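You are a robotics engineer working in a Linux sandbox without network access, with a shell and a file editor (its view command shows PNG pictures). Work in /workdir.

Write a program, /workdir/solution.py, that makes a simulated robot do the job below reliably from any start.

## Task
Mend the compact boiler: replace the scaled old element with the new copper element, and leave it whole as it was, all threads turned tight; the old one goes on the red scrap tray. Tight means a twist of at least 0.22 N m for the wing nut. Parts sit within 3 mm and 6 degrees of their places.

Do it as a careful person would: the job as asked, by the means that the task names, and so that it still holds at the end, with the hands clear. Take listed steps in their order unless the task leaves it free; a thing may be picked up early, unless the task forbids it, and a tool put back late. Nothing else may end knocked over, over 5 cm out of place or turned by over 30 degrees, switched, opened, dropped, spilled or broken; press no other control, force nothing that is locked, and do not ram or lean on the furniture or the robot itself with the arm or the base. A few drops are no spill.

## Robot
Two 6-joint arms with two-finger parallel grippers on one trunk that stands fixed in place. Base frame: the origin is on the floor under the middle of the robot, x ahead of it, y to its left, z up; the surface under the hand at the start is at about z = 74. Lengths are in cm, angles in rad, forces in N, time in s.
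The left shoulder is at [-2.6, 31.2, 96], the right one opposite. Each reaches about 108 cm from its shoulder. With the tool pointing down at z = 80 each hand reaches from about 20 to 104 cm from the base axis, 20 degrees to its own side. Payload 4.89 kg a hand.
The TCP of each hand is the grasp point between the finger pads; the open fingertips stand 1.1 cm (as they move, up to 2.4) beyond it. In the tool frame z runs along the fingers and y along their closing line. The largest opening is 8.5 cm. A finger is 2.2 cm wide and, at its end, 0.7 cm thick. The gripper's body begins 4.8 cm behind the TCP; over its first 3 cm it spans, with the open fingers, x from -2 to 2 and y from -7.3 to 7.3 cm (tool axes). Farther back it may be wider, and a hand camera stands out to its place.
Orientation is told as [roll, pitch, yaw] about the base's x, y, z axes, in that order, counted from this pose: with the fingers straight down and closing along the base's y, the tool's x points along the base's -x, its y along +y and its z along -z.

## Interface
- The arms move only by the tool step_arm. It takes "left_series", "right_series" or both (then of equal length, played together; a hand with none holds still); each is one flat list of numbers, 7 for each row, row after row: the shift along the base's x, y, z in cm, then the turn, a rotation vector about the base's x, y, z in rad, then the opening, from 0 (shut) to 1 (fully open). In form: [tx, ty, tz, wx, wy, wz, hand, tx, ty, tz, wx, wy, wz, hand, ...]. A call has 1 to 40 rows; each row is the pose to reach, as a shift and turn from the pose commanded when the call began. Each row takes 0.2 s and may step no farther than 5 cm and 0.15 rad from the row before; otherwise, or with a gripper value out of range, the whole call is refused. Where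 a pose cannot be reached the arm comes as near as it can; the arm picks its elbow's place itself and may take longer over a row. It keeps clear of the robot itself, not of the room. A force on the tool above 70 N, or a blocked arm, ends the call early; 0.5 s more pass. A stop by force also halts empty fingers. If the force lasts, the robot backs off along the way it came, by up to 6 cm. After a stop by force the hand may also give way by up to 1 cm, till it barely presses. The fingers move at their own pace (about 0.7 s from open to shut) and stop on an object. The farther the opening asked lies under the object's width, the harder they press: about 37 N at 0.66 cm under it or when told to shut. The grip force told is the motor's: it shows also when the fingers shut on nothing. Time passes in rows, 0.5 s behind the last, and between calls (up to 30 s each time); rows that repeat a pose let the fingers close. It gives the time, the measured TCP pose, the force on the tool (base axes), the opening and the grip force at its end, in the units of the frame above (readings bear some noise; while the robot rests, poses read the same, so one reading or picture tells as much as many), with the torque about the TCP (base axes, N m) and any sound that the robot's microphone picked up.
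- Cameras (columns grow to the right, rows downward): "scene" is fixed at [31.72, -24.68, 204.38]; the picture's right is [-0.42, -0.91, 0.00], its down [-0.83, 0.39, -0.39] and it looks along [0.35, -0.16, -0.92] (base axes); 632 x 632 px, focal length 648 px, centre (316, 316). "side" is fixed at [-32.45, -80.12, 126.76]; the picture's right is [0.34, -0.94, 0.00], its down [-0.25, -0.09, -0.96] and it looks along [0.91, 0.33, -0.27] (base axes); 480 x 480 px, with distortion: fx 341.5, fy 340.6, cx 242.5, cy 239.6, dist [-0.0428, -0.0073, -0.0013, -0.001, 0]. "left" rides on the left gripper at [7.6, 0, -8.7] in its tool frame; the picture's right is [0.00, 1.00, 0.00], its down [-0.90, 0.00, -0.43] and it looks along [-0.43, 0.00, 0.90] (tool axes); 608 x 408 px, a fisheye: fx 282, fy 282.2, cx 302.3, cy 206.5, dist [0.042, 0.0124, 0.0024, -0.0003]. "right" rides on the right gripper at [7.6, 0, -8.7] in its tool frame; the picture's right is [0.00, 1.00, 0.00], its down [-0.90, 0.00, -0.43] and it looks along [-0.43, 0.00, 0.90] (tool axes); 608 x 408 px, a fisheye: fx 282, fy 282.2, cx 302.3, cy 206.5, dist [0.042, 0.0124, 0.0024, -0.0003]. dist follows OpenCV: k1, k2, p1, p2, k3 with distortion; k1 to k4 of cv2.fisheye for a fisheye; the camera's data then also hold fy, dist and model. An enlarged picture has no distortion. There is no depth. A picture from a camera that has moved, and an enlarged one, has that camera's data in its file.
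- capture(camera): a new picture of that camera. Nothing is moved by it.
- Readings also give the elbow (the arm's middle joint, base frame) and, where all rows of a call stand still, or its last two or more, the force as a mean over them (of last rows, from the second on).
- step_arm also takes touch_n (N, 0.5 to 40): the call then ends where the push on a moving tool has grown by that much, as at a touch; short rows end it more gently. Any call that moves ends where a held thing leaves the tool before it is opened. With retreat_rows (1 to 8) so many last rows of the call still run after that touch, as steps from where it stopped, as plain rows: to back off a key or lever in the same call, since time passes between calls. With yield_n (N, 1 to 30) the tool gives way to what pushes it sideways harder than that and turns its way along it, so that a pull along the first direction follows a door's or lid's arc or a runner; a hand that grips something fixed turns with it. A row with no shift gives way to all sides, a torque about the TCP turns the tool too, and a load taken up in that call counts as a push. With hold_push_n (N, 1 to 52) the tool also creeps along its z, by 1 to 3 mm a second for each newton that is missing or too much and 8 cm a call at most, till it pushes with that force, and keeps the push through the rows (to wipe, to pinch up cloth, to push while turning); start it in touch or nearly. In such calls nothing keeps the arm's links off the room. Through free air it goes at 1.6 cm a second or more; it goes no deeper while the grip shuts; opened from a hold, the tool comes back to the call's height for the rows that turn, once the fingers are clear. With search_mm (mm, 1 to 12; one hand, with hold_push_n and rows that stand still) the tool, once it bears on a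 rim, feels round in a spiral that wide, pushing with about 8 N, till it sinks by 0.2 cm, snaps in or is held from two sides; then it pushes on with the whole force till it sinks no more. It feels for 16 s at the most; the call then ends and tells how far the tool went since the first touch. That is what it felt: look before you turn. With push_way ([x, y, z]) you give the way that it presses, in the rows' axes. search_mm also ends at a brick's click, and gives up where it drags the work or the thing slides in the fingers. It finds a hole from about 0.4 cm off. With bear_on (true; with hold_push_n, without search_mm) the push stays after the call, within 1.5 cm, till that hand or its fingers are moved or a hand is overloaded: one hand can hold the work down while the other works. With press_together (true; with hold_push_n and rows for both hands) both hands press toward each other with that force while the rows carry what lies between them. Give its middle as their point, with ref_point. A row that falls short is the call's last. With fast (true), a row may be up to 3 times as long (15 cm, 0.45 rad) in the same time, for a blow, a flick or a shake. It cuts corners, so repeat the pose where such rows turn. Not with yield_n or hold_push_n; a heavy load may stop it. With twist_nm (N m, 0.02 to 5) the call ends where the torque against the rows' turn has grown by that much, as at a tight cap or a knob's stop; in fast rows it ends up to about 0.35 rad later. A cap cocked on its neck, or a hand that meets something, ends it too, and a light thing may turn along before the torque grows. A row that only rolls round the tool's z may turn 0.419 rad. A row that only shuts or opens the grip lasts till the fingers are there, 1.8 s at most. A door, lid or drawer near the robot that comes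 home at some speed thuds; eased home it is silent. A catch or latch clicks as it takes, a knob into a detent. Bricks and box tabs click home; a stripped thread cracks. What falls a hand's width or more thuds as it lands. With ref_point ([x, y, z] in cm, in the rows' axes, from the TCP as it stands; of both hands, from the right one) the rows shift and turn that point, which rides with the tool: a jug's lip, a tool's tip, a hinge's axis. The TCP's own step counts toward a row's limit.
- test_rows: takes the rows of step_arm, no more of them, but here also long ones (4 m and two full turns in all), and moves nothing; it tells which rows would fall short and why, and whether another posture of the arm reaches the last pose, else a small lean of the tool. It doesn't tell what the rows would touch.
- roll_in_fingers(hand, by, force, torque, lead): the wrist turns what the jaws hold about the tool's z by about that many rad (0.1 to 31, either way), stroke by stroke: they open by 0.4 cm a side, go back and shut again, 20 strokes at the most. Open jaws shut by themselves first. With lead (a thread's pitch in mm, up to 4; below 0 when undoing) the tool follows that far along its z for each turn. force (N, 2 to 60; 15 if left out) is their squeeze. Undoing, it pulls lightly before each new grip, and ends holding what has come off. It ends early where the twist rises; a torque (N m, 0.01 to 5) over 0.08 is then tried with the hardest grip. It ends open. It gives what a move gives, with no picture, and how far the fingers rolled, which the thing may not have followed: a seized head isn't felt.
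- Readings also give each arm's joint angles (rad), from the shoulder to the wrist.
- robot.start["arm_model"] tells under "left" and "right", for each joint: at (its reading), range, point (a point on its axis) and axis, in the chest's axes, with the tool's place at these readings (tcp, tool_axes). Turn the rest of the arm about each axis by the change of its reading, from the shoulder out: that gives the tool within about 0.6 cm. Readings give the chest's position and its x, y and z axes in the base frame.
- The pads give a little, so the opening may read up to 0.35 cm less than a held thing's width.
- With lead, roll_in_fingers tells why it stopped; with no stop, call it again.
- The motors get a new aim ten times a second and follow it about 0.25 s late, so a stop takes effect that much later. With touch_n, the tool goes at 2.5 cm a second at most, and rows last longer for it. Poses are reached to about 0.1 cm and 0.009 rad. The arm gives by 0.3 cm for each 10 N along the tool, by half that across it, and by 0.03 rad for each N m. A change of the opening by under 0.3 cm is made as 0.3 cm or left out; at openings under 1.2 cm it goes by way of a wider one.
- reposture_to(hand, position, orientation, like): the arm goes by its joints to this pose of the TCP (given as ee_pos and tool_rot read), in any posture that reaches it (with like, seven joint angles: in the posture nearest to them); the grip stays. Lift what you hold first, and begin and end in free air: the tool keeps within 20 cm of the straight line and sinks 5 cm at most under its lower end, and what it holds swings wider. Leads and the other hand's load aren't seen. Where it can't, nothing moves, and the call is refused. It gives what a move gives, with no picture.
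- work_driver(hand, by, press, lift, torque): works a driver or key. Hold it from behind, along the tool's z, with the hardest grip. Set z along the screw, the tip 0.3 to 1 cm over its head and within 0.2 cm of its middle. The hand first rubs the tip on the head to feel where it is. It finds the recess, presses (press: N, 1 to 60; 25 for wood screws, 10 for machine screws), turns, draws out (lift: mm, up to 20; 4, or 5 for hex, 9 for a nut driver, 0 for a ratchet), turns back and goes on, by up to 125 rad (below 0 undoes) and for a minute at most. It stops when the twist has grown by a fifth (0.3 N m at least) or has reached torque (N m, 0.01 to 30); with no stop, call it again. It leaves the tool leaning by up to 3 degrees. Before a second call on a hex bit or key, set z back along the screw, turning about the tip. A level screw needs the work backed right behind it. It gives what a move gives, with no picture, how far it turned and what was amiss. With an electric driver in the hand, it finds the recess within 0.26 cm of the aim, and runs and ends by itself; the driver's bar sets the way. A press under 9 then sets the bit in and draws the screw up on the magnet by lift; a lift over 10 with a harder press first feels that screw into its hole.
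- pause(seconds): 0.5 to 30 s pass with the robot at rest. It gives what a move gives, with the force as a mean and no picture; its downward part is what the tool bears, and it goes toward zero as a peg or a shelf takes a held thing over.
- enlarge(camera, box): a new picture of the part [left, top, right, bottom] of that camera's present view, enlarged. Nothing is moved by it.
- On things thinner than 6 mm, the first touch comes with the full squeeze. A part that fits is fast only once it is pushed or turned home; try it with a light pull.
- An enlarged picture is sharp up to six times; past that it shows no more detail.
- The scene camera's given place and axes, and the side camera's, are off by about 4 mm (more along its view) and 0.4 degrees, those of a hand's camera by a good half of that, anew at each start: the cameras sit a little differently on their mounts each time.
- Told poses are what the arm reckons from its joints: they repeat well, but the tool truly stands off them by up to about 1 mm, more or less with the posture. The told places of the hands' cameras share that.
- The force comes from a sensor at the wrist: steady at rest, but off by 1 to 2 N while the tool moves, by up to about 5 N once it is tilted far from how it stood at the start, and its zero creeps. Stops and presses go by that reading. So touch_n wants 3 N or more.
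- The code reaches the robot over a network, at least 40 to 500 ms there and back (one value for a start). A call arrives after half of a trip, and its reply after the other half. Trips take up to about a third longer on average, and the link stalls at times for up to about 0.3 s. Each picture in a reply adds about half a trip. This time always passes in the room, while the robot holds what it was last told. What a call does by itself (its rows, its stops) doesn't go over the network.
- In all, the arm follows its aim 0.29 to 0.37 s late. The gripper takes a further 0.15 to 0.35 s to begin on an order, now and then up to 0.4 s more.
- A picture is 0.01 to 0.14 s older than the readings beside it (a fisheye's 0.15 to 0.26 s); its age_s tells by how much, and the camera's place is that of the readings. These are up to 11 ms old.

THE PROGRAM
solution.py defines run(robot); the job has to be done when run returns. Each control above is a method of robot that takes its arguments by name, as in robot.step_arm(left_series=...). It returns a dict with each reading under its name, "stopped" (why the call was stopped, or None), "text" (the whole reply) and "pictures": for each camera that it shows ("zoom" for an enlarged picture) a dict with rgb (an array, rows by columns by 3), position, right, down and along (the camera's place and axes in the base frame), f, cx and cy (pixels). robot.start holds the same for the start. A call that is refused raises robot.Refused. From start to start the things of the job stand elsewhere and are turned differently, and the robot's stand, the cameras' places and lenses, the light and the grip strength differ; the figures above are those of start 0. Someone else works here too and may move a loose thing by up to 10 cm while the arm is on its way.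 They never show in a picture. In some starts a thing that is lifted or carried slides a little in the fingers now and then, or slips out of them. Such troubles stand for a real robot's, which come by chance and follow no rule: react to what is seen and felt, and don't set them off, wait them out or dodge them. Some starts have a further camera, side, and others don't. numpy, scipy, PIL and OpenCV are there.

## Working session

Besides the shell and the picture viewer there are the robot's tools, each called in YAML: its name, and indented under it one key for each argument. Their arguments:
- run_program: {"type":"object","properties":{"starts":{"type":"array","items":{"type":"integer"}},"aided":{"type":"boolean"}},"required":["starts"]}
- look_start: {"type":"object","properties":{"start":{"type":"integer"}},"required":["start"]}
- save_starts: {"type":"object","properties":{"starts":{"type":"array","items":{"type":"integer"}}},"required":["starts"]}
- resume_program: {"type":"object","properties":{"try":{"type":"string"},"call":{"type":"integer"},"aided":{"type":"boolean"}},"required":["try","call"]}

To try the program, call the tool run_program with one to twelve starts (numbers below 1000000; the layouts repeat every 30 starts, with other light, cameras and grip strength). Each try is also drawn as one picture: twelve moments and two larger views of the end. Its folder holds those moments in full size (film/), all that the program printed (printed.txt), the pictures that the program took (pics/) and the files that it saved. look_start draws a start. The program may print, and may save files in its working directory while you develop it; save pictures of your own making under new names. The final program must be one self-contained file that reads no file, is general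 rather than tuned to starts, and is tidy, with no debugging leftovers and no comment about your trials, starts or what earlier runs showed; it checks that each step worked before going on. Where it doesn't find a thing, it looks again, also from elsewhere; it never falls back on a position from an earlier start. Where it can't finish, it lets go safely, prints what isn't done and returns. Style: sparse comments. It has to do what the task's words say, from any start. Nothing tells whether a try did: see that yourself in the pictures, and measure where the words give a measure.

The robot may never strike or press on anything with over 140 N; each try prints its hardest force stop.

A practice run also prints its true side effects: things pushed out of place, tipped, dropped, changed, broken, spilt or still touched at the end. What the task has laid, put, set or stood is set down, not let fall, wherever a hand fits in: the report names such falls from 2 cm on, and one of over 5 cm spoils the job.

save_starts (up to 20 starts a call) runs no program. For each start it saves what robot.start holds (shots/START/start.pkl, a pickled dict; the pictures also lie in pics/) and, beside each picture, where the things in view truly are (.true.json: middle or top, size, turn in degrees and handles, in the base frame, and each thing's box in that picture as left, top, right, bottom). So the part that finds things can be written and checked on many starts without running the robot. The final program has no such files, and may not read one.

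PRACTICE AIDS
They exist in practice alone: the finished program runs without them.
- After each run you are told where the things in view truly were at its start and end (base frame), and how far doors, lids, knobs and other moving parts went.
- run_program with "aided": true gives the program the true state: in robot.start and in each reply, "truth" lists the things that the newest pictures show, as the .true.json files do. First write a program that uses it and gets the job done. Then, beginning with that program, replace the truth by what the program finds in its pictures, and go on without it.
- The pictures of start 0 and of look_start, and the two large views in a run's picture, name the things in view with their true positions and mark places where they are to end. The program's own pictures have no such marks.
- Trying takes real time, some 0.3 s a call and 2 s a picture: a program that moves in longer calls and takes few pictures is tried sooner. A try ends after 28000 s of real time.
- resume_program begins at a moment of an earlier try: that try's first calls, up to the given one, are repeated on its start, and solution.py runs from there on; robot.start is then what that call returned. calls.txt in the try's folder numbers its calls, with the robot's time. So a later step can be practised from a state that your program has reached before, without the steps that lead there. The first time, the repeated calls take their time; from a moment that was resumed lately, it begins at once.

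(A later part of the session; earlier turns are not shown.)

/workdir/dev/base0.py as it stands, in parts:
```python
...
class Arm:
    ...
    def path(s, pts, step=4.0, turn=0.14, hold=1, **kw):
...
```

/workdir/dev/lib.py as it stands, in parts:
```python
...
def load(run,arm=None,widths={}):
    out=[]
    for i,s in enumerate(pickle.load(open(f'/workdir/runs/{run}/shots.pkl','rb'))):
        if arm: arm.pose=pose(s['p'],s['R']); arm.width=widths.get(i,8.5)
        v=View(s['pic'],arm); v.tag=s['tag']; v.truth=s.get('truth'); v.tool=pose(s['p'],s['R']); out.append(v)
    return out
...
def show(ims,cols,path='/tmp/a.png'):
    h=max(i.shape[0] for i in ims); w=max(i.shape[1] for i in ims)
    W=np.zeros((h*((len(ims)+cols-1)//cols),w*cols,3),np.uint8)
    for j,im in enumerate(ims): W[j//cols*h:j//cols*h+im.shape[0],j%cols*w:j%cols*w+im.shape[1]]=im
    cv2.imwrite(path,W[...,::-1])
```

```bash
cd /workdir && cat dev/e5.py dev/e6.py dev/e7.py dev/e8.py; cat runs/010_start8/printed.txt | head -80; ls runs/010_start8 runs/011_start2
```

```text
def undo(L,W,yaw,y,z0=93.95):
    OP=4.4/8.5
    a0=yaw-math.pi/2; a1=a0+math.pi
    L.go(W(0,y,99),down(a0),g=OP)
    settle(L,W(0,y,95.5),down(a0)); settle(L,W(0,y,z0),down(a0),1); L.log('at nut')
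    p=W(0,y,z0)
    for k in range(30):
        rows=[]
        if k: rows+=[(p,down(a1),0)]*2+[(p,down(a1),OP)]+roll(p,p,a1,a0,OP)+[(p,down(a0),OP)]*2
        rows+=[(p,down(a0),0)]
        q=p+UP*0.0625
        rows+=roll(p,q,a0,a1,0,0.4 if k else 0.2)+[(q+UP*0.25,down(a1),0)]*3
        play(L,rows); p=q
        L.log(f'{k} z={p[2]:.2f}'); print('    ',tr(L.r,'wing nut'))
        if L.f[2]>-2.5: break
    return p
def run(robot):
    L=Arm(robot,'left'); Rr=Arm(robot,'right')
    C=np.array([80.03,25.2,0]); yaw=math.radians(2.3); B=rz(yaw)
    W=lambda x,y,z: C+B@np.array([x,y,z])
    Rr.go([40,-35,115])
    robot.capture(camera='left')
    settle(L,W(0,0,99),down(yaw)); L.jaw(5.5,hold=0); L.go(W(0,0,95.6),step=1); L.jaw(0,hold=0); L.log('knob')
    for i in range(4): L.by([0,0,0.25]); L.log('pull'); print(tr(L.r,'stem thermostat'))
    L.go(W(0,0,105),step=1); L.log('out'); print(tr(L.r,'stem thermostat'))
    zoom(L,L.p-UP*4,8,'thermo_hand')
    L.go(W(-10.4,-33.2,105)); settle(L,W(-10.4,-33.2,94.8),down(yaw))
    zoom(L,W(-10.4,-33.2,84),3,'tube')
    L.go(W(-10.4,-33.2,84),step=0.5,touch_n=4); L.log('in tube'); print(tr(L.r,'stem thermostat'))
    L.jaw(5.5,hold=0); L.go(W(-10.4,-33.2,100),g=1); print(tr(L.r,'stem thermostat'))
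    p,R=aim(W(-10.4,-33.2,84),yaw,0.3,20); L.go(p,R); zoom(L,W(-10.4,-33.2,84),6,'thermo_tube')
    L.go(W(-5,-20,104),down(yaw))
    p,R=aim(W(0,0,92),yaw,0,22); L.go(p,R); zoom(L,W(0,0,92),11,'nothermo')
    undo(L,W,yaw,7.8)
    L.by([0,0,2],step=0.5); L.log('lifted'); print(tr(L.r,'wing nut'))
    zoom(L,L.p-UP*2,4,'nut_hand')
def run(robot):
    L=Arm(robot,'left')
    C=np.array([80.03,25.2,0]); yaw=math.radians(2.3); B=rz(yaw)
    W=lambda x,y,z: C+B@np.array([x,y,z])
    robot.capture(camera='left')
    OP=4.4/8.5
    a0=yaw-math.pi/2; a1=a0+math.pi
    P=lambda z: np.array([79.70,32.89,z])
    L.go(P(96.0),down(a1)); L.log('above'); print(tr(L.r,'wing nut'))
    L.go(P(94.0),step=0.1,touch_n=4); L.log('touch'); print(tr(L.r,'wing nut'))
    L.by([0,0,-0.2],hold=2); L.log('press'); print(tr(L.r,'wing nut'))
    p=L.cp.copy()
    for j in range(4):
        q=p-UP*0.0156
        play(L,roll(p,q,a1-j*math.pi/4,a1-(j+1)*math.pi/4,0,0.2)); p=q; L.log('q'); print(tr(L.r,'wing nut'))
    L.by([0,0,0.55],hold=2); L.log('pulltest'); print(tr(L.r,'wing nut'))
    p=P(L.p[2]); 
    for k in range(10):
        rows=[(p,down(a0),0)]*2+[(p,down(a0),OP)]+roll(p,p,a0,a1,OP)+[(p,down(a1),OP)]*2+[(p,down(a1),0)]
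        q=p-UP*0.0625
        rows+=roll(p,q,a1,a0,0)
        play(L,rows); p=q
        L.log(f'{k} z={p[2]:.2f}'); print('    ',tr(L.r,'wing nut'))
    play(L,[(p,down(a0),OP)]+roll(p,p,a0,a1+0.6,OP)+roll(p,p,a1+0.6,a1,OP)+[(p,down(a1),OP)]*2+[(p,down(a1),0)])
    a=a1
    for k in range(60):
        q=p-UP*0.0625*0.1/math.pi
        play(L,[(q,down(a-0.1),0)]); p=q; a-=0.1
        L.log(f'{a:.2f}'); print('    ',tr(L.r,'wing nut')[0])
        if abs(L.tq[2])>0.9 or 'crack' in L.r['text'] or a<-2.6: break
def undo(L,W,yaw,y,z0=93.95):
    OP=4.4/8.5
    a0=yaw-math.pi/2; a1=a0+math.pi
    L.go(W(0,y,99),down(a0),g=OP)
    settle(L,W(0,y,95.5),down(a0)); settle(L,W(0,y,z0),down(a0),1); L.log('at nut')
    p=W(0,y,z0)
    for k in range(30):
        rows=[]
        if k: rows+=[(p,down(a1),0)]*2+[(p,down(a1),OP)]+roll(p,p,a1,a0,OP)+[(p,down(a0),OP)]*2
        rows+=[(p,down(a0),0)]
        q=p+UP*0.0625
        rows+=roll(p,q,a0,a1,0,0.4 if k else 0.2)+[(q+UP*0.25,down(a1),0)]*3
        play(L,rows); p=q
        pass
        if L.f[2]>-2.5: break
    return p
def views(L,P,yaw,tag,rad,lst):
    for yw,tl,d in lst:
        p,R=aim(P,yaw+yw,tl,d); L.go(p,R); zoom(L,P,rad,tag)
def run(robot):
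    L=Arm(robot,'left')
    C=np.array([80.03,25.12,0]); yaw=math.radians(2.3); B=rz(yaw)
    W=lambda x,y,z: C+B@np.array([x,y,z])
    robot.capture(camera='left')
    L.go(W(-8.7,5.6,97),down(yaw)); L.go(W(-8.7,5.6,94.2)); L.go(W(-8.7,5.6,92),step=0.1,touch_n=3); L.log('nut down'); print(tr(L.r,'wing nut'))
    L.jaw(3,hold=0); L.by([0,0,5]); print(tr(L.r,'wing nut'))
    undo(L,W,yaw,-7.8); L.log('off'); print(tr(L.r,'wing nut'))
    L.by([0,0,2],step=0.5)
    L.go(W(-8.7,2.8,97),down(yaw)); L.go(W(-8.7,2.8,94.2)); L.go(W(-8.7,2.8,92),step=0.1,touch_n=3); L.log('nut down'); print(tr(L.r,'wing nut'))
    L.jaw(3,hold=0); L.by([0,0,7]); L.jaw(8.5,hold=0); print(tr(L.r,'wing nut'))
    views(L,W(-8.7,4,91),yaw,'nuts',5,[(0,0.3,20),(-1.57,0.4,20)])
    views(L,W(0,0,91),yaw,'frame',11,[(0,0,22),(-1.57,0.2,22)])
    L.go(W(0,0,98),down(yaw-math.pi/2),g=7/8.5); settle(L,W(0,0,95),down(yaw-math.pi/2)); L.go(W(0,0,92.9),step=0.5,touch_n=4); L.log('at frame')
    L.jaw(0,hold=0); L.log('grip')
    L.go(W(0,0,96.4),step=0.3); L.log('lifted'); print(tr(L.r,'clamp frame'))
    zoom(L,L.p-UP*2,9,'frame_hand')
    L.go(W(-8.7,-7.6,96.4)); L.go(W(-8.7,-7.6,93.5)); L.go(W(-8.7,-7.6,91),step=0.1,touch_n=3); L.log('frame down'); print(tr(L.r,'clamp frame'))
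    L.jaw(7,hold=0); L.by([0,0,7]); L.jaw(8.5,hold=0); print(tr(L.r,'clamp frame'))
    views(L,W(-8.7,-7.6,91),yaw,'framepark',11,[(0,0.5,24)])
    views(L,W(0,0,91),yaw,'old',11,[(0,0,22),(0,0.6,22),(-1.57,0.2,22),(1.57,0.2,22)])
    L.go(W(0,0,98),down(yaw),g=3.6/8.5); settle(L,W(0,0,95.5),down(yaw)); L.go(W(0,0,93.8),step=0.5,touch_n=4); L.log('at boss')
    L.jaw(0,hold=0); L.log('grip'); zoom(L,L.p-UP*2,8,'el_hand')
    for i in range(4): L.by([0,0,0.3]); L.log('pull'); print(tr(L.r,'scaled old element'),tr(L.r,'oval gasket'))
    L.go(W(0,0,106.5),step=1); L.log('out'); print(tr(L.r,'scaled old element'),tr(L.r,'oval gasket'))
    zoom(L,L.p-UP*4,9,'el_hand')
    robot.enlarge(camera='scene',box=[200,250,380,430])
def views(L,P,yaw,tag,rad,lst):
    for yw,tl,d in lst:
        p,R=aim(P,yaw+yw,tl,d); L.go(p,R); zoom(L,P,rad,tag)
def run(robot):
    L=Arm(robot,'left')
    C=np.array([80.03,25.12,0]); yaw=math.radians(2.3); B=rz(yaw)
    W=lambda x,y,z: C+B@np.array([x,y,z])
    robot.capture(camera='left')
    L.go(W(-10,-24,106.5)); L.go(W(-10,-24,89.2)); L.go(W(-10,-24,86),step=0.15,touch_n=3); L.log('down'); print(tr(L.r,'scaled old element'))
    L.jaw(3.2,hold=2); print(tr(L.r,'scaled old element')); L.by([0,0,12]); L.jaw(8.5,hold=0); print(tr(L.r,'scaled old element'))
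    views(L,W(-10,-24,82),yaw,'oldstand',9,[(0,0,30),(0,0.6,28),(0.3,1.0,28)])
    L.go(W(-15,-10,104),down(yaw))
    views(L,np.array([90.1,-2.45,83]),yaw,'new',8,[(0,0.0,31),(-0.9,0.25,30),(0.9,0.1,30)])
    L.go(W(-5,-10,104),down(yaw))
    views(L,W(0,0,90),yaw,'empty',11,[(0,0,22),(0,0.5,24),(-1.57,0.0,22),(1.57,0.0,22)])
    views(L,W(0,26.5,83),yaw,'cover',14,[(0,0,28),(0,0.6,30),(1.57,0.2,28)])
down t=395.5 p=[71.01  0.65 88.02] rot=[0.002, -0.002, 0.036] f=[-0.7 -0.8 -1.9] tq=[ 0.11 -0.1   0.01] w=2.04 g=46.8
     ["stopped in row 11 (left hand): the force on the tool changed by as much as was asked; the commanded pose now lies on the row's line, as far along as the tool got"]
[([71.0, 0.8, 81.2], -88.0, 0)]
[([71.0, 0.6, 81.2], -88.0, 1)]
[([71.0, 0.6, 81.2], -88.0, 1)]
runs/010_start8:
calls.txt
film
film.png
pics
printed.txt
shots.pkl
solution.py

runs/011_start2:
calls.txt
film
film.png
home.pkl
pics
printed.txt
solution.py
```

View /workdir/start0/pics/000_scene.png

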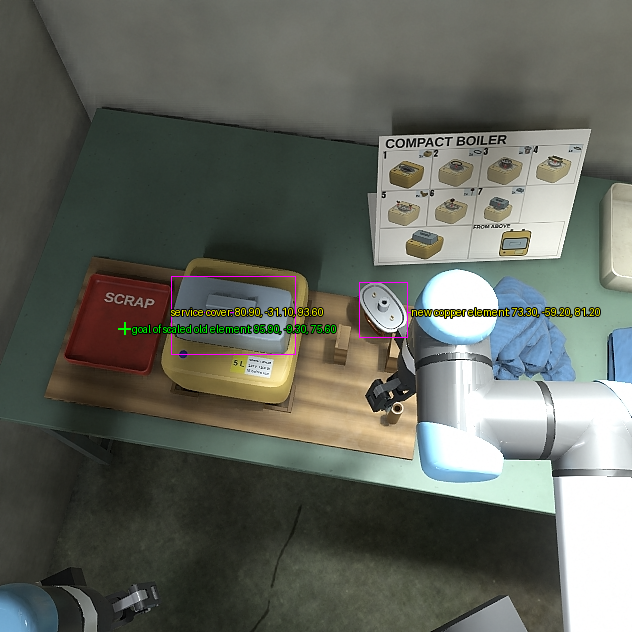

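```bash
cd /workdir && cat > /tmp/lay.py <<'E'
import json,glob,pickle,math
import numpy as np
for n in range(15):
    s=pickle.load(open(f'shots/{n}/start.pkl','rb'))
    seen={}
    for f in glob.glob(f'shots/{n}/pics/*.true.json'):
        d=json.load(open(f))
        for t in (d if isinstance(d,list) else d.get('things',d.get('truth',[]))): seen[t['name']]=t
    if n==0: print(json.dumps(list(seen.values()))[:3000]); print(s.keys())
    print(n,list(s['pictures']),s['left_ee_pos'],s['right_ee_pos'],[(k,v.get('centre'),v.get('yaw'),v.get('tilt')) for k,v in seen.items() if k in('new copper element','service cover')])
E
python /tmp/lay.py; cat runs/011_start2/calls.txt; cat runs/010_start8/calls.txt | tail -30
```

```text
[{"name": "new copper element", "centre": [73.3, -59.2, 81.2], "size": [11.6, 7.2, 12.3], "yaw": -171.0, "tilt": 1, "foot_top_z": [74.9, 87.5], "box": [63, 248, 108, 299]}, {"name": "service cover", "centre": [80.9, -31.1, 93.6], "size": [21.4, 11.0, 8.3], "yaw": -125.0, "tilt": 0, "foot_top_z": [89.4, 97.8], "box": [120, 291, 224, 377]}, {"name": "red scrap tray", "top": [95.9, -9.3, 75.6], "size": [17.0, 19.0], "yaw": -125.0}]
dict_keys(['stopped', 'text', 't', 'left_ee_pos', 'left_tool_rot', 'left_ft_force', 'left_ft_torque', 'left_opening', 'left_grasp_force', 'left_joint angles', 'left_elbow', 'right_ee_pos', 'right_tool_rot', 'right_ft_force', 'right_ft_torque', 'right_opening', 'right_grasp_force', 'right_joint angles', 'right_elbow', 'chest position', 'chest axes', 'pictures', 'arm_model'])
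0 ['scene', 'right', 'left', 'side'] [38.8, -1.43, 121.03] [48.6, -47.85, 118.84] [('new copper element', [73.3, -59.2, 81.2], -171.0, 1), ('service cover', [80.9, -31.1, 93.6], -125.0, 0)]
1 ['scene', 'right', 'left', 'side'] [52.02, 43.44, 118.61] [46.9, -7.13, 115.64] [('new copper element', [96.5, -5.8, 81.2], 107.0, 1), ('service cover', [87.7, 20.6, 93.6], -87.0, 0)]
2 ['scene', 'right', 'left', 'side'] [52.08, 20.84, 113.74] [53.86, -15.67, 117.93] [('new copper element', [88.9, -29.5, 79.2], -2.0, 80), ('service cover', [82.7, -0.9, 93.6], -103.0, 0)]
3 ['scene', 'right', 'left', 'side'] [46.2, 10.67, 119.41] [63.95, -43.84, 111.64] [('new copper element', [85.5, -41.3, 81.2], 91.0, 1), ('service cover', [82.4, -11.9, 93.6], -102.0, 0)]
4 ['scene', 'right', 'left', 'side'] [51.07, 31.06, 121.36] [54.89, -11.39, 113.1] [('new copper element', [74.5, -16.6, 81.2], 101.0, 1), ('service cover', [80.8, 11.0, 93.6], -92.0, 0)]
5 ['scene', 'right', 'left', 'side'] [51.01, 38.03, 121.27] [46.27, -10.18, 118.13] [('new copper element', [94.1, -12.6, 81.2], 104.0, 1), ('service cover', [84.9, 17.5, 93.6], -92.0, 0)]
6 ['scene', 'right', 'left', 'side'] [43.6, 42.99, 112.55] [46.96, -6.47, 117.57] [('new copper element', [92.2, -3.1, 81.4], -61.0, 8), ('service cover', [81.6, 23.2, 93.6], -81.0, 0)]
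7 ['scene', 'right', 'left', 'side'] [62.54, 46.32, 111.38] [46.07, -11.16, 120.47] [('new copper element', [99.4, -6.6, 81.2], -134.0, 1), ('service cover', [86.6, 20.3, 93.6], -85.0, 0)]
8 ['scene', 'right', 'left'] [61.21, 46.17, 110.9] [47.38, -2.65, 114.38] [('new copper element', [90.1, -2.5, 81.3], 27.0, 6), ('service cover', [80.0, 25.2, 93.6], -88.0, 0)]
9 ['scene', 'right', 'left', 'side'] [38.65, 3.39, 121.6] [51.11, -32.85, 120.62] [('new copper element', [79.4, -51.5, 81.2], 113.0, 1), ('service cover', [84.0, -22.5, 93.6], -121.0, 0)]
10 ['scene', 'right', 'left', 'side'] [50.7, 23.89, 119.3] [49.4, -26.53, 116.72] [('new copper element', [69.7, -31.2, 81.2], 10.0, 1), ('service cover', [81.6, -6.5, 93.6], -105.0, 0)]
11 ['scene', 'right', 'left'] [59.47, 35.34, 112.55] [54.14, -14.53, 113.16] [('new copper element', [90.5, -11.3, 81.2], -179.0, 1), ('service cover', [88.4, 15.8, 93.6], -99.0, 0)]
12 ['scene', 'right', 'left', 'side'] [62.57, 37.06, 113.75] [53.78, -15.87, 111.65] [('new copper element', [94.1, -17.1, 81.2], 4.0, 1), ('service cover', [81.2, 11.4, 93.6], -87.0, 0)]
13 ['scene', 'right', 'left', 'side'] [47.0, 5.85, 114.4] [46.93, -30.75, 121.75] [('new copper element', [66.0, -40.3, 81.2], -90.0, 1), ('service cover', [87.7, -20.0, 93.6], -122.0, 0)]
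14 ['scene', 'right', 'left'] [52.15, 34.79, 120.17] [46.74, -8.23, 117.48] [('new copper element', [75.8, -7.1, 81.2], -138.0, 1), ('service cover', [84.8, 20.1, 93.6], -96.0, 0)]
1 2.2 s step_arm
2 4.6 s step_arm
3 4.8 s capture
4 5.1 s capture
5 5.4 s capture
6 5.7 s capture
151 401.4 s step_arm
152 402.9 s step_arm
153 403.3 s enlarge
154 405.5 s step_arm
155 405.8 s enlarge
156 407.8 s step_arm
157 408.1 s enlarge
158 410.9 s step_arm
159 413.4 s step_arm
160 413.7 s enlarge
161 416.3 s step_arm
162 416.6 s enlarge
163 419.5 s step_arm
164 419.7 s enlarge
165 422.2 s step_arm
166 423.9 s step_arm
167 424.1 s enlarge
168 426.1 s step_arm
169 426.4 s enlarge
170 430.1 s step_arm
171 430.3 s enlarge
172 435.4 s step_arm
173 437.1 s step_arm
174 437.4 s enlarge
175 441.0 s step_arm
176 441.2 s enlarge
177 443.5 s step_arm
178 443.7 s enlarge
179 447.4 s step_arm
180 447.6 s enlarge
```

```bash
cd /workdir && cat > /tmp/m.py <<'E'
import sys; sys.path.insert(0,'dev')
from lib import *
ims=[]
for n in [0,1,2,3,4,5,7,9,11,12,13,14]:
    d=pickle.load(open(f'runs/011_start{n}/home.pkl','rb'))
    if n==0: print(type(d), d.keys() if isinstance(d,dict) else len(d))
E
python /tmp/m.py; cat dev/e9.py; python - <<'E'
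import pickle
s=pickle.load(open('/workdir/shots/2/start.pkl','rb'))
print(s['text']); print(s['arm_model']['left'])
E
```

```text
<class 'dict'> dict_keys(['scene', 'right', 'left', 'side'])
def run(robot):
    t0=time.time()
    L=Arm(robot,'left'); Rr=Arm(robot,'right')
    L.go([32,28,122]); Rr.go([32,-28,122])
    L.log('L'); Rr.log('R')
    pics={}
    for c in robot.start['pictures']:
        r=robot.capture(camera=c); pics[c]=r['pictures'][c]
    pickle.dump(pics,open('home.pkl','wb'))
    print('clock',t0,time.time(),r['t'])
t: 0.0
left_ee_pos: [52.08, 20.84, 113.74]
left_tool_rot: [0.0, 0.0, -0.002]
left_ft_force: [0.1, 0.0, 0.0]
left_ft_torque: [0.0, 0.01, 0.0]
left_opening: 8.52
left_grasp_force: 0.1
left_joint angles: [0.162, -0.007, 0.0, 1.592, 1.585, 1.571, 0.161]
left_elbow: [5.59, 41.4, 138.49]
right_ee_pos: [53.86, -15.67, 117.93]
right_tool_rot: [0.002, 0.002, -0.001]
right_ft_force: [-0.1, 0.0, -0.1]
right_ft_torque: [0.0, 0.0, 0.0]
right_opening: 8.52
right_grasp_force: 0.1
right_joint angles: [0.255, 0.094, 0.0, 1.379, 1.471, 1.569, 0.255]
right_elbow: [9.7, -40.3, 138.29]
chest position: [0.0, -0.02, 95.99]
chest axes: [[1.0, -0.0002, 0.0], [0.0002, 1.0, 0.0], [0.0, 0.0, 1.0]]
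{'at': [0.16232, -0.00716, 0.00017, 1.59191, 1.58441, 1.57027, 0.16127], 'range': [[-2.96706, 2.96706], [-1.65806, 1.95477], [0.0, 0.0], [0.03491, 2.86234], [-1.15192, 4.76475], [-2.96706, 2.96706], [-3.05433, 3.05433]], 'point': [[6.0, 42.0, 0.0], [3.77, 28.38, 0.0], [3.77, 28.38, 0.0], [5.59, 41.36, 42.5], [44.27, 35.02, 41.95], [42.22, 22.49, 41.95], [52.08, 20.87, 31.95]], 'axis': [[0.0, 0.0, -1.0], [0.1616, 0.9869, 0.0], [0.0, 0.0, 0.0], [0.1616, 0.9869, 0.0], [-0.1616, -0.9869, 0.0], [0.9869, -0.1616, -0.0003], [0.0004, 0.0005, 1.0]], 'slides': [False, False, False, False, False, False, False], 'tcp': [52.08, 20.86, 17.74], 'tool_axes': [[-1.0, 0.001, 0.0004], [0.001, 1.0, -0.0005], [-0.0004, -0.0005, -1.0]]}
```

```bash
cd /workdir && cat > /tmp/m.py <<'E'
import sys; sys.path.insert(0,'dev')
from lib import *
ims=[]
for n in [2,4,13,14,7,9]:
    d=pickle.load(open(f'runs/011_start{n}/home.pkl','rb'))
    ims.append(np.asarray(d['scene']['rgb']))
show(ims,3)
E
python /tmp/m.py
```

```text
(no output)
```

View /tmp/a.png

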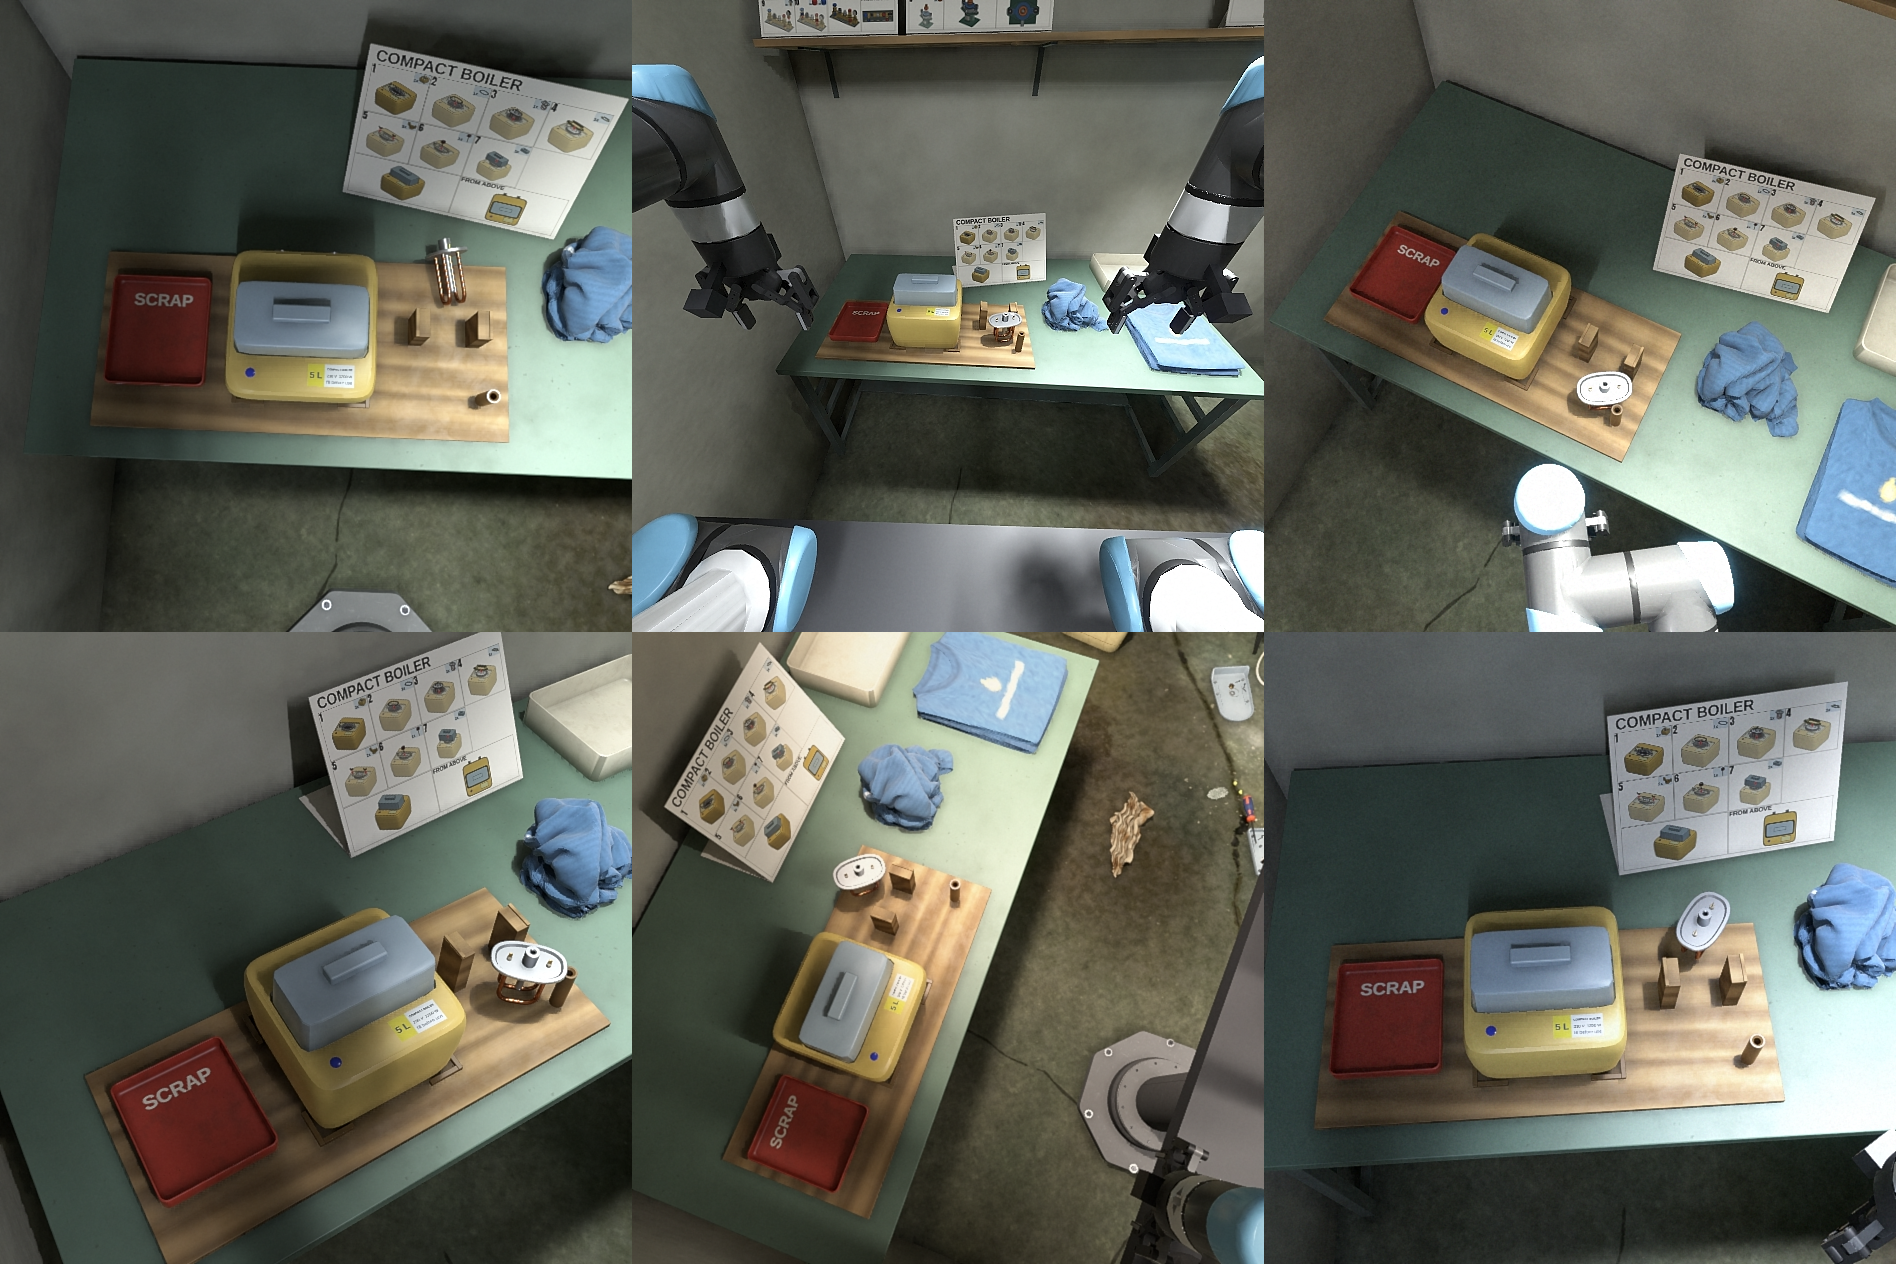

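```bash
cd /workdir && head -30 runs/007_start8/printed.txt | cut -c1-220; echo ...; grep -n -i "pop\|grip\|pull" runs/00[4-6]_start8/printed.txt | head -20 | cut -c1-260; ls runs/010_start8/pics | head -8; cat runs/010_start8/pics/153_zoom.json 2>/dev/null | head -c 900; cat dev/mk.sh; cat dev/e3.py dev/e4.py
```

```text
   settle [-0.01  0.   -0.03] [0.005 0.005 0.005]
   settle [ 0.    0.01 -0.03] [-0.002 -0.003  0.   ]
   settle [ 0.   -0.01 -0.02] [-0.002 -0.002  0.   ]
knob t=39.7 p=[79.98 25.08 95.62] rot=[-0.002, -0.007, 0.04] f=[-0.2 -5.5  0. ] tq=[ 0.08 -0.15  0.01] w=3.99 g=46.6
pull t=41.0 p=[79.98 25.08 95.62] rot=[-0.002, -0.007, 0.04] f=[ 0.5 -3.4 -3.9] tq=[ 0.04 -0.14  0.  ] w=3.99 g=46.8
[([80.0, 25.2, 90.2], -88.0, 0)]
pull t=42.4 p=[79.98 25.08 95.62] rot=[-0.002, -0.007, 0.04] f=[ 0.8 -3.5 -7.8] tq=[ 0.02 -0.19  0.  ] w=3.99 g=46.7
[([80.0, 25.2, 90.2], -88.0, 0)]
pull t=43.8 p=[79.98 25.08 95.62] rot=[-0.002, -0.005, 0.04] f=[  1.7  -3.6 -13.3] tq=[ 0.02 -0.27  0.  ] w=3.99 g=46.4
[([80.0, 25.2, 90.2], -88.0, 0)]
pull t=45.1 p=[79.98 25.09 95.62] rot=[-0.003, -0.005, 0.038] f=[  2.3  -3.6 -17.5] tq=[-0.02 -0.28 -0.04] w=3.99 g=46.7
[([80.0, 25.2, 90.2], -88.0, 0)]
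out t=48.0 p=[ 79.96  25.18 104.94] rot=[0.0, -0.007, 0.04] f=[-1.  -0.3 -1.3] tq=[ 0.06 -0.13  0.01] w=3.99 g=47.3
     ['heard: pop']
[([80.0, 25.3, 99.6], -87.0, 0)]
   settle [ 0.071 -0.071  0.04 ] [ 0.001  0.006 -0.002]
   settle [-0.089  0.039  0.04 ] [ 0.004 -0.004 -0.002]
   settle [ 0.041  0.049 -0.07 ] [ 0.002 -0.004 -0.002]
in tube t=61.5 p=[71.   -8.35 85.96] rot=[0.005, -0.005, 0.042] f=[-0.7 -0.1  0.7] tq=[ 0.   -0.12  0.01] w=3.99 g=46.8
     ["stopped in row 20 (left hand): the force on the tool changed by as much as was asked; the commanded pose now lies on the row's line, as far along as the tool got"]
[([71.1, -8.2, 80.6], -87.0, 0)]
[([71.1, -8.2, 80.6], -87.0, 0)]
   settle [ 0.037 -0.006  0.03 ] [ 0.002 -0.004  0.001]
   settle [-0.013 -0.016 -0.02 ] [-0.     0.006  0.002]
   settle [-0.003 -0.026 -0.04 ] [ 0.002 -0.004  0.001]
   settle [-0.013  0.064  0.03 ] [ 0.002 -0.004  0.001]
at nut t=82.6 p=[79.71 32.97 93.95] rot=[0.005, 0.008, -1.532] f=[-0.3 -0.4  0. ] tq=[ 0.05 -0.03  0.  ] w=4.35 g=0.0
0 z=94.01 t=88.2 p=[79.71 32.74 94.02] rot=[0.005, 0.011, 1.614] f=[ 0.1 -5.6 -4.1] tq=[-0.13 -0.23 -0.04] w=1.47 g=47.2
     [([79.7, 33.0, 92.2], 93.0, 0), ([80.4, 17.4, 92.2], -88.0, 0)]
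1 z=94.08 t=95.6 p=[79.69 32.81 94.12] rot=[0.004, 0.011, 1.614] f=[ 0.7 -5.1 -4.6] tq=[-0.06 -0.17 -0.03] w=1.47 g=47.3
...
runs/005_start8/printed.txt:12:grip t=56.7 p=[79.75 33.2  94.12] rot=[-0.006, -0.003, 0.039] f=[23.3 10.2  2.9] tq=[ 0.14 -0.52  0.17] w=3.15 g=6.1
runs/006_start8/printed.txt:8:grip t=43.3 p=[79.73 32.87 94.21] rot=[-0.004, 0.0, 0.04] f=[-0.3 -3.5  0.6] tq=[-0.26 -0.06  0.09] w=3.57 g=46.3
runs/006_start8/printed.txt:33:grip t=70.4 p=[79.7  32.88 94.29] rot=[0.007, 0.0, 3.122] f=[ 0.3 -4.8  0.3] tq=[ 0.09 -0.05  0.  ] w=3.6 g=46.9
runs/006_start8/printed.txt:36:pull t=75.9 p=[79.7  32.89 94.28] rot=[0.005, 0.0, 2.955] f=[ 0.5 -4.5 -2.5] tq=[-0.19 -0.14 -0.03] w=3.6 g=46.3
runs/006_start8/printed.txt:38:grip t=84.0 p=[79.73 32.91 94.24] rot=[0.009, 0.0, 3.121] f=[-1.2 -1.9  2.4] tq=[-0.01 -0.13  0.02] w=3.51 g=46.7
runs/006_start8/printed.txt:41:pull t=89.5 p=[79.55 32.94 94.19] rot=[0.002, -0.003, 2.964] f=[-5.8 -1.  -1. ] tq=[ 0.02  0.14 -0.05] w=1.59 g=46.6
runs/006_start8/printed.txt:43:grip t=96.4 p=[79.64 32.92 94.19] rot=[0.001, -0.003, 3.119] f=[-0.7 -3.3 -0.6] tq=[ 0.05 -0.09 -0.01] w=1.56 g=46.8
runs/006_start8/printed.txt:46:pull t=101.8 p=[79.63 32.93 94.19] rot=[0.002, 0.005, 2.965] f=[ 0.9 -3.8 -2.1] tq=[ 0.    0.   -0.01] w=1.47 g=46.7
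runs/006_start8/printed.txt:48:grip t=112.3 p=[79.71 32.94 94.11] rot=[-0.002, 0.005, -0.18] f=[-1.2 -3.5  0. ] tq=[ 0.09 -0.1   0.02] w=1.47 g=46.5
runs/006_start8/printed.txt:51:pull t=117.4 p=[79.69 32.95 94.19] rot=[0.003, 0.005, 2.962] f=[-0.2 -0.7 -2.9] tq=[0.   0.01 0.05] w=1.47 g=47.7
runs/006_start8/printed.txt:53:grip t=126.5 p=[79.69 32.94 94.17] rot=[-0.007, 0.002, -0.182] f=[-1.1 -2.3  0.7] tq=[-0.03 -0.06  0.01] w=1.47 g=46.8
runs/006_start8/printed.txt:56:pull t=131.6 p=[79.7  32.92 94.25] rot=[0.002, 0.007, 2.964] f=[-1.2 -0.1 -3.1] tq=[-0.11 -0.16  0.04] w=1.47 g=46.7
runs/006_start8/printed.txt:58:grip t=141.8 p=[79.72 32.95 94.28] rot=[-0.007, 0.0, -0.18] f=[-0.6 -2.3 -0.8] tq=[-0.01  0.   -0.01] w=1.47 g=47.1
runs/006_start8/printed.txt:61:pull t=147.0 p=[79.68 32.95 94.34] rot=[-0.002, 0.002, 2.963] f=[-0.4 -0.2 -3.1] tq=[ 0.   -0.08  0.03] w=1.47 g=46.9
runs/006_start8/printed.txt:63:grip t=157.7 p=[79.68 32.96 94.38] rot=[-0.005, 0.002, -0.177] f=[-1.1 -2.  -0.5] tq=[-0.06 -0.1   0.01] w=1.47 g=46.4
runs/006_start8/printed.txt:66:pull t=163.0 p=[79.71 32.93 94.43] rot=[0.0, 0.004, 2.959] f=[-1.1 -0.7 -3.6] tq=[-0.01 -0.16  0.03] w=1.47 g=46.6
runs/006_start8/printed.txt:68:grip t=172.1 p=[79.68 32.95 94.34] rot=[-0.005, 0.005, -0.183] f=[-0.9 -2.2 -0.3] tq=[-0.03 -0.05  0.  ] w=1.47 g=46.7
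runs/006_start8/printed.txt:71:pull t=177.2 p=[79.7  32.94 94.4 ] rot=[0.0, 0.006, 2.958] f=[-0.5 -1.2 -2.7] tq=[ 0.07 -0.03  0.03] w=1.47 g=46.6
runs/006_start8/printed.txt:73:grip t=187.5 p=[79.69 32.95 94.5 ] rot=[-0.004, 0.005, -0.178] f=[-0.7  0.7 -0.7] tq=[-0.03 -0.09 -0.01] w=1.47 g=46.7
runs/006_start8/printed.txt:76:pull t=192.7 p=[79.7  32.94 94.56] rot=[-0.003, 0.005, 2.965] f=[-0.7 -0.2 -0.1] tq=[ 0.04 -0.11  0.03] w=1.47 g=47.4
186_zoom.json
186_zoom.png
187_left.json
187_left.png
196_zoom.json
196_zoom.png
198_zoom.json
198_zoom.png
#!/bin/bash
cat /workdir/dev/base0.py "$1" > /workdir/solution.py
def run(robot):
    L=Arm(robot,'left'); Rr=Arm(robot,'right')
    C=np.array([80.03,25.2,0]); yaw=math.radians(2.3); B=rz(yaw)
    W=lambda x,y,z: C+B@np.array([x,y,z])
    for yw,tl,d,P,rad in [(0,0.2,30,W(-3,-27,82),16),(-1.3,0.5,30,W(-3,-27,82),16),(0,0.7,32,W(-3,-27,82),16)]:
        p,R=aim(P,yaw+yw,tl,d)
        L.go(p,R); L.log()
        zoom(L,P,rad,'rack')
    L.go(W(0,0,102),down(yaw),g=6/8.5)
    robot.capture(camera='left')
    settle(L,W(0,7.8,97),down(yaw))
    L.jaw(4.6)
    settle(L,W(0,7.8,94.0),down(yaw)); L.log('at nut')
    zoom(L,W(0,7.8,92.5),4,'atnut')
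    L.jaw(3.3); L.log('grip')
    zoom(L,W(0,7.8,92.5),4,'atnut')
    for i in range(8):
        L.go(L.cp,rz(0.1)@L.cR,hold=2); L.log('turn'); print(tr(L.r,'wing nut'))
    for i in range(4):
        L.go(L.cp,rz(0.55)@L.cR,hold=2); L.log('turn'); print(tr(L.r,'wing nut'))
    zoom(L,W(0,7.8,92.5),4,'atnut')
def run(robot):
    L=Arm(robot,'left'); Rr=Arm(robot,'right')
    C=np.array([80.03,25.2,0]); yaw=math.radians(2.3); B=rz(yaw)
    W=lambda x,y,z: C+B@np.array([x,y,z])
    Rr.go([40,-35,115])
    robot.capture(camera='left')
    settle(L,W(0,7.8,97),down(yaw))
    L.jaw(4.6)
    settle(L,W(0,7.8,94.2),down(yaw)); L.log('at nut')
    L.jaw(0); L.log('grip')
    zoom(L,W(0,7.8,92.5),4,'atnut')
    for i in range(8):
        L.go(L.cp,rz(0.04)@L.cR,hold=2); L.log('turn'); print(tr(L.r,'wing nut')[0])
    for i in range(4):
        L.go(L.cp,rz(0.65)@L.cR,hold=2); L.log('turn'); print(tr(L.r,'wing nut')[0])
    a=0.32+2.6
    for k in range(16):
        L.jaw(4.6,hold=2)
        z=tr(L.r,'wing nut')[0][0][2]
        L.go(W(0,7.8,z+2),down(yaw+a-math.pi),turn=0.4) if abs(z+2-L.cp[2])<1e-6 else (L.go(L.cp,down(yaw+a-math.pi),turn=0.4),L.go(W(0,7.8,z+2)))
        L.jaw(0,hold=2); L.log('grip')
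        L.go(L.cp,down(yaw+a-math.pi/2),turn=0.4,hold=0);
        L.go(L.cp,down(yaw+a),turn=0.4); L.log('turned'); print(k,tr(L.r,'wing nut')[0])
        L.by([0,0,0.15],hold=2); L.log('pull'); print(k,tr(L.r,'wing nut')[0])
        if L.f[2]>-1.5 and k>2: break
        L.by([0,0,-0.15],hold=0)
    zoom(L,W(0,7.8,93.5),4,'atnut')
```

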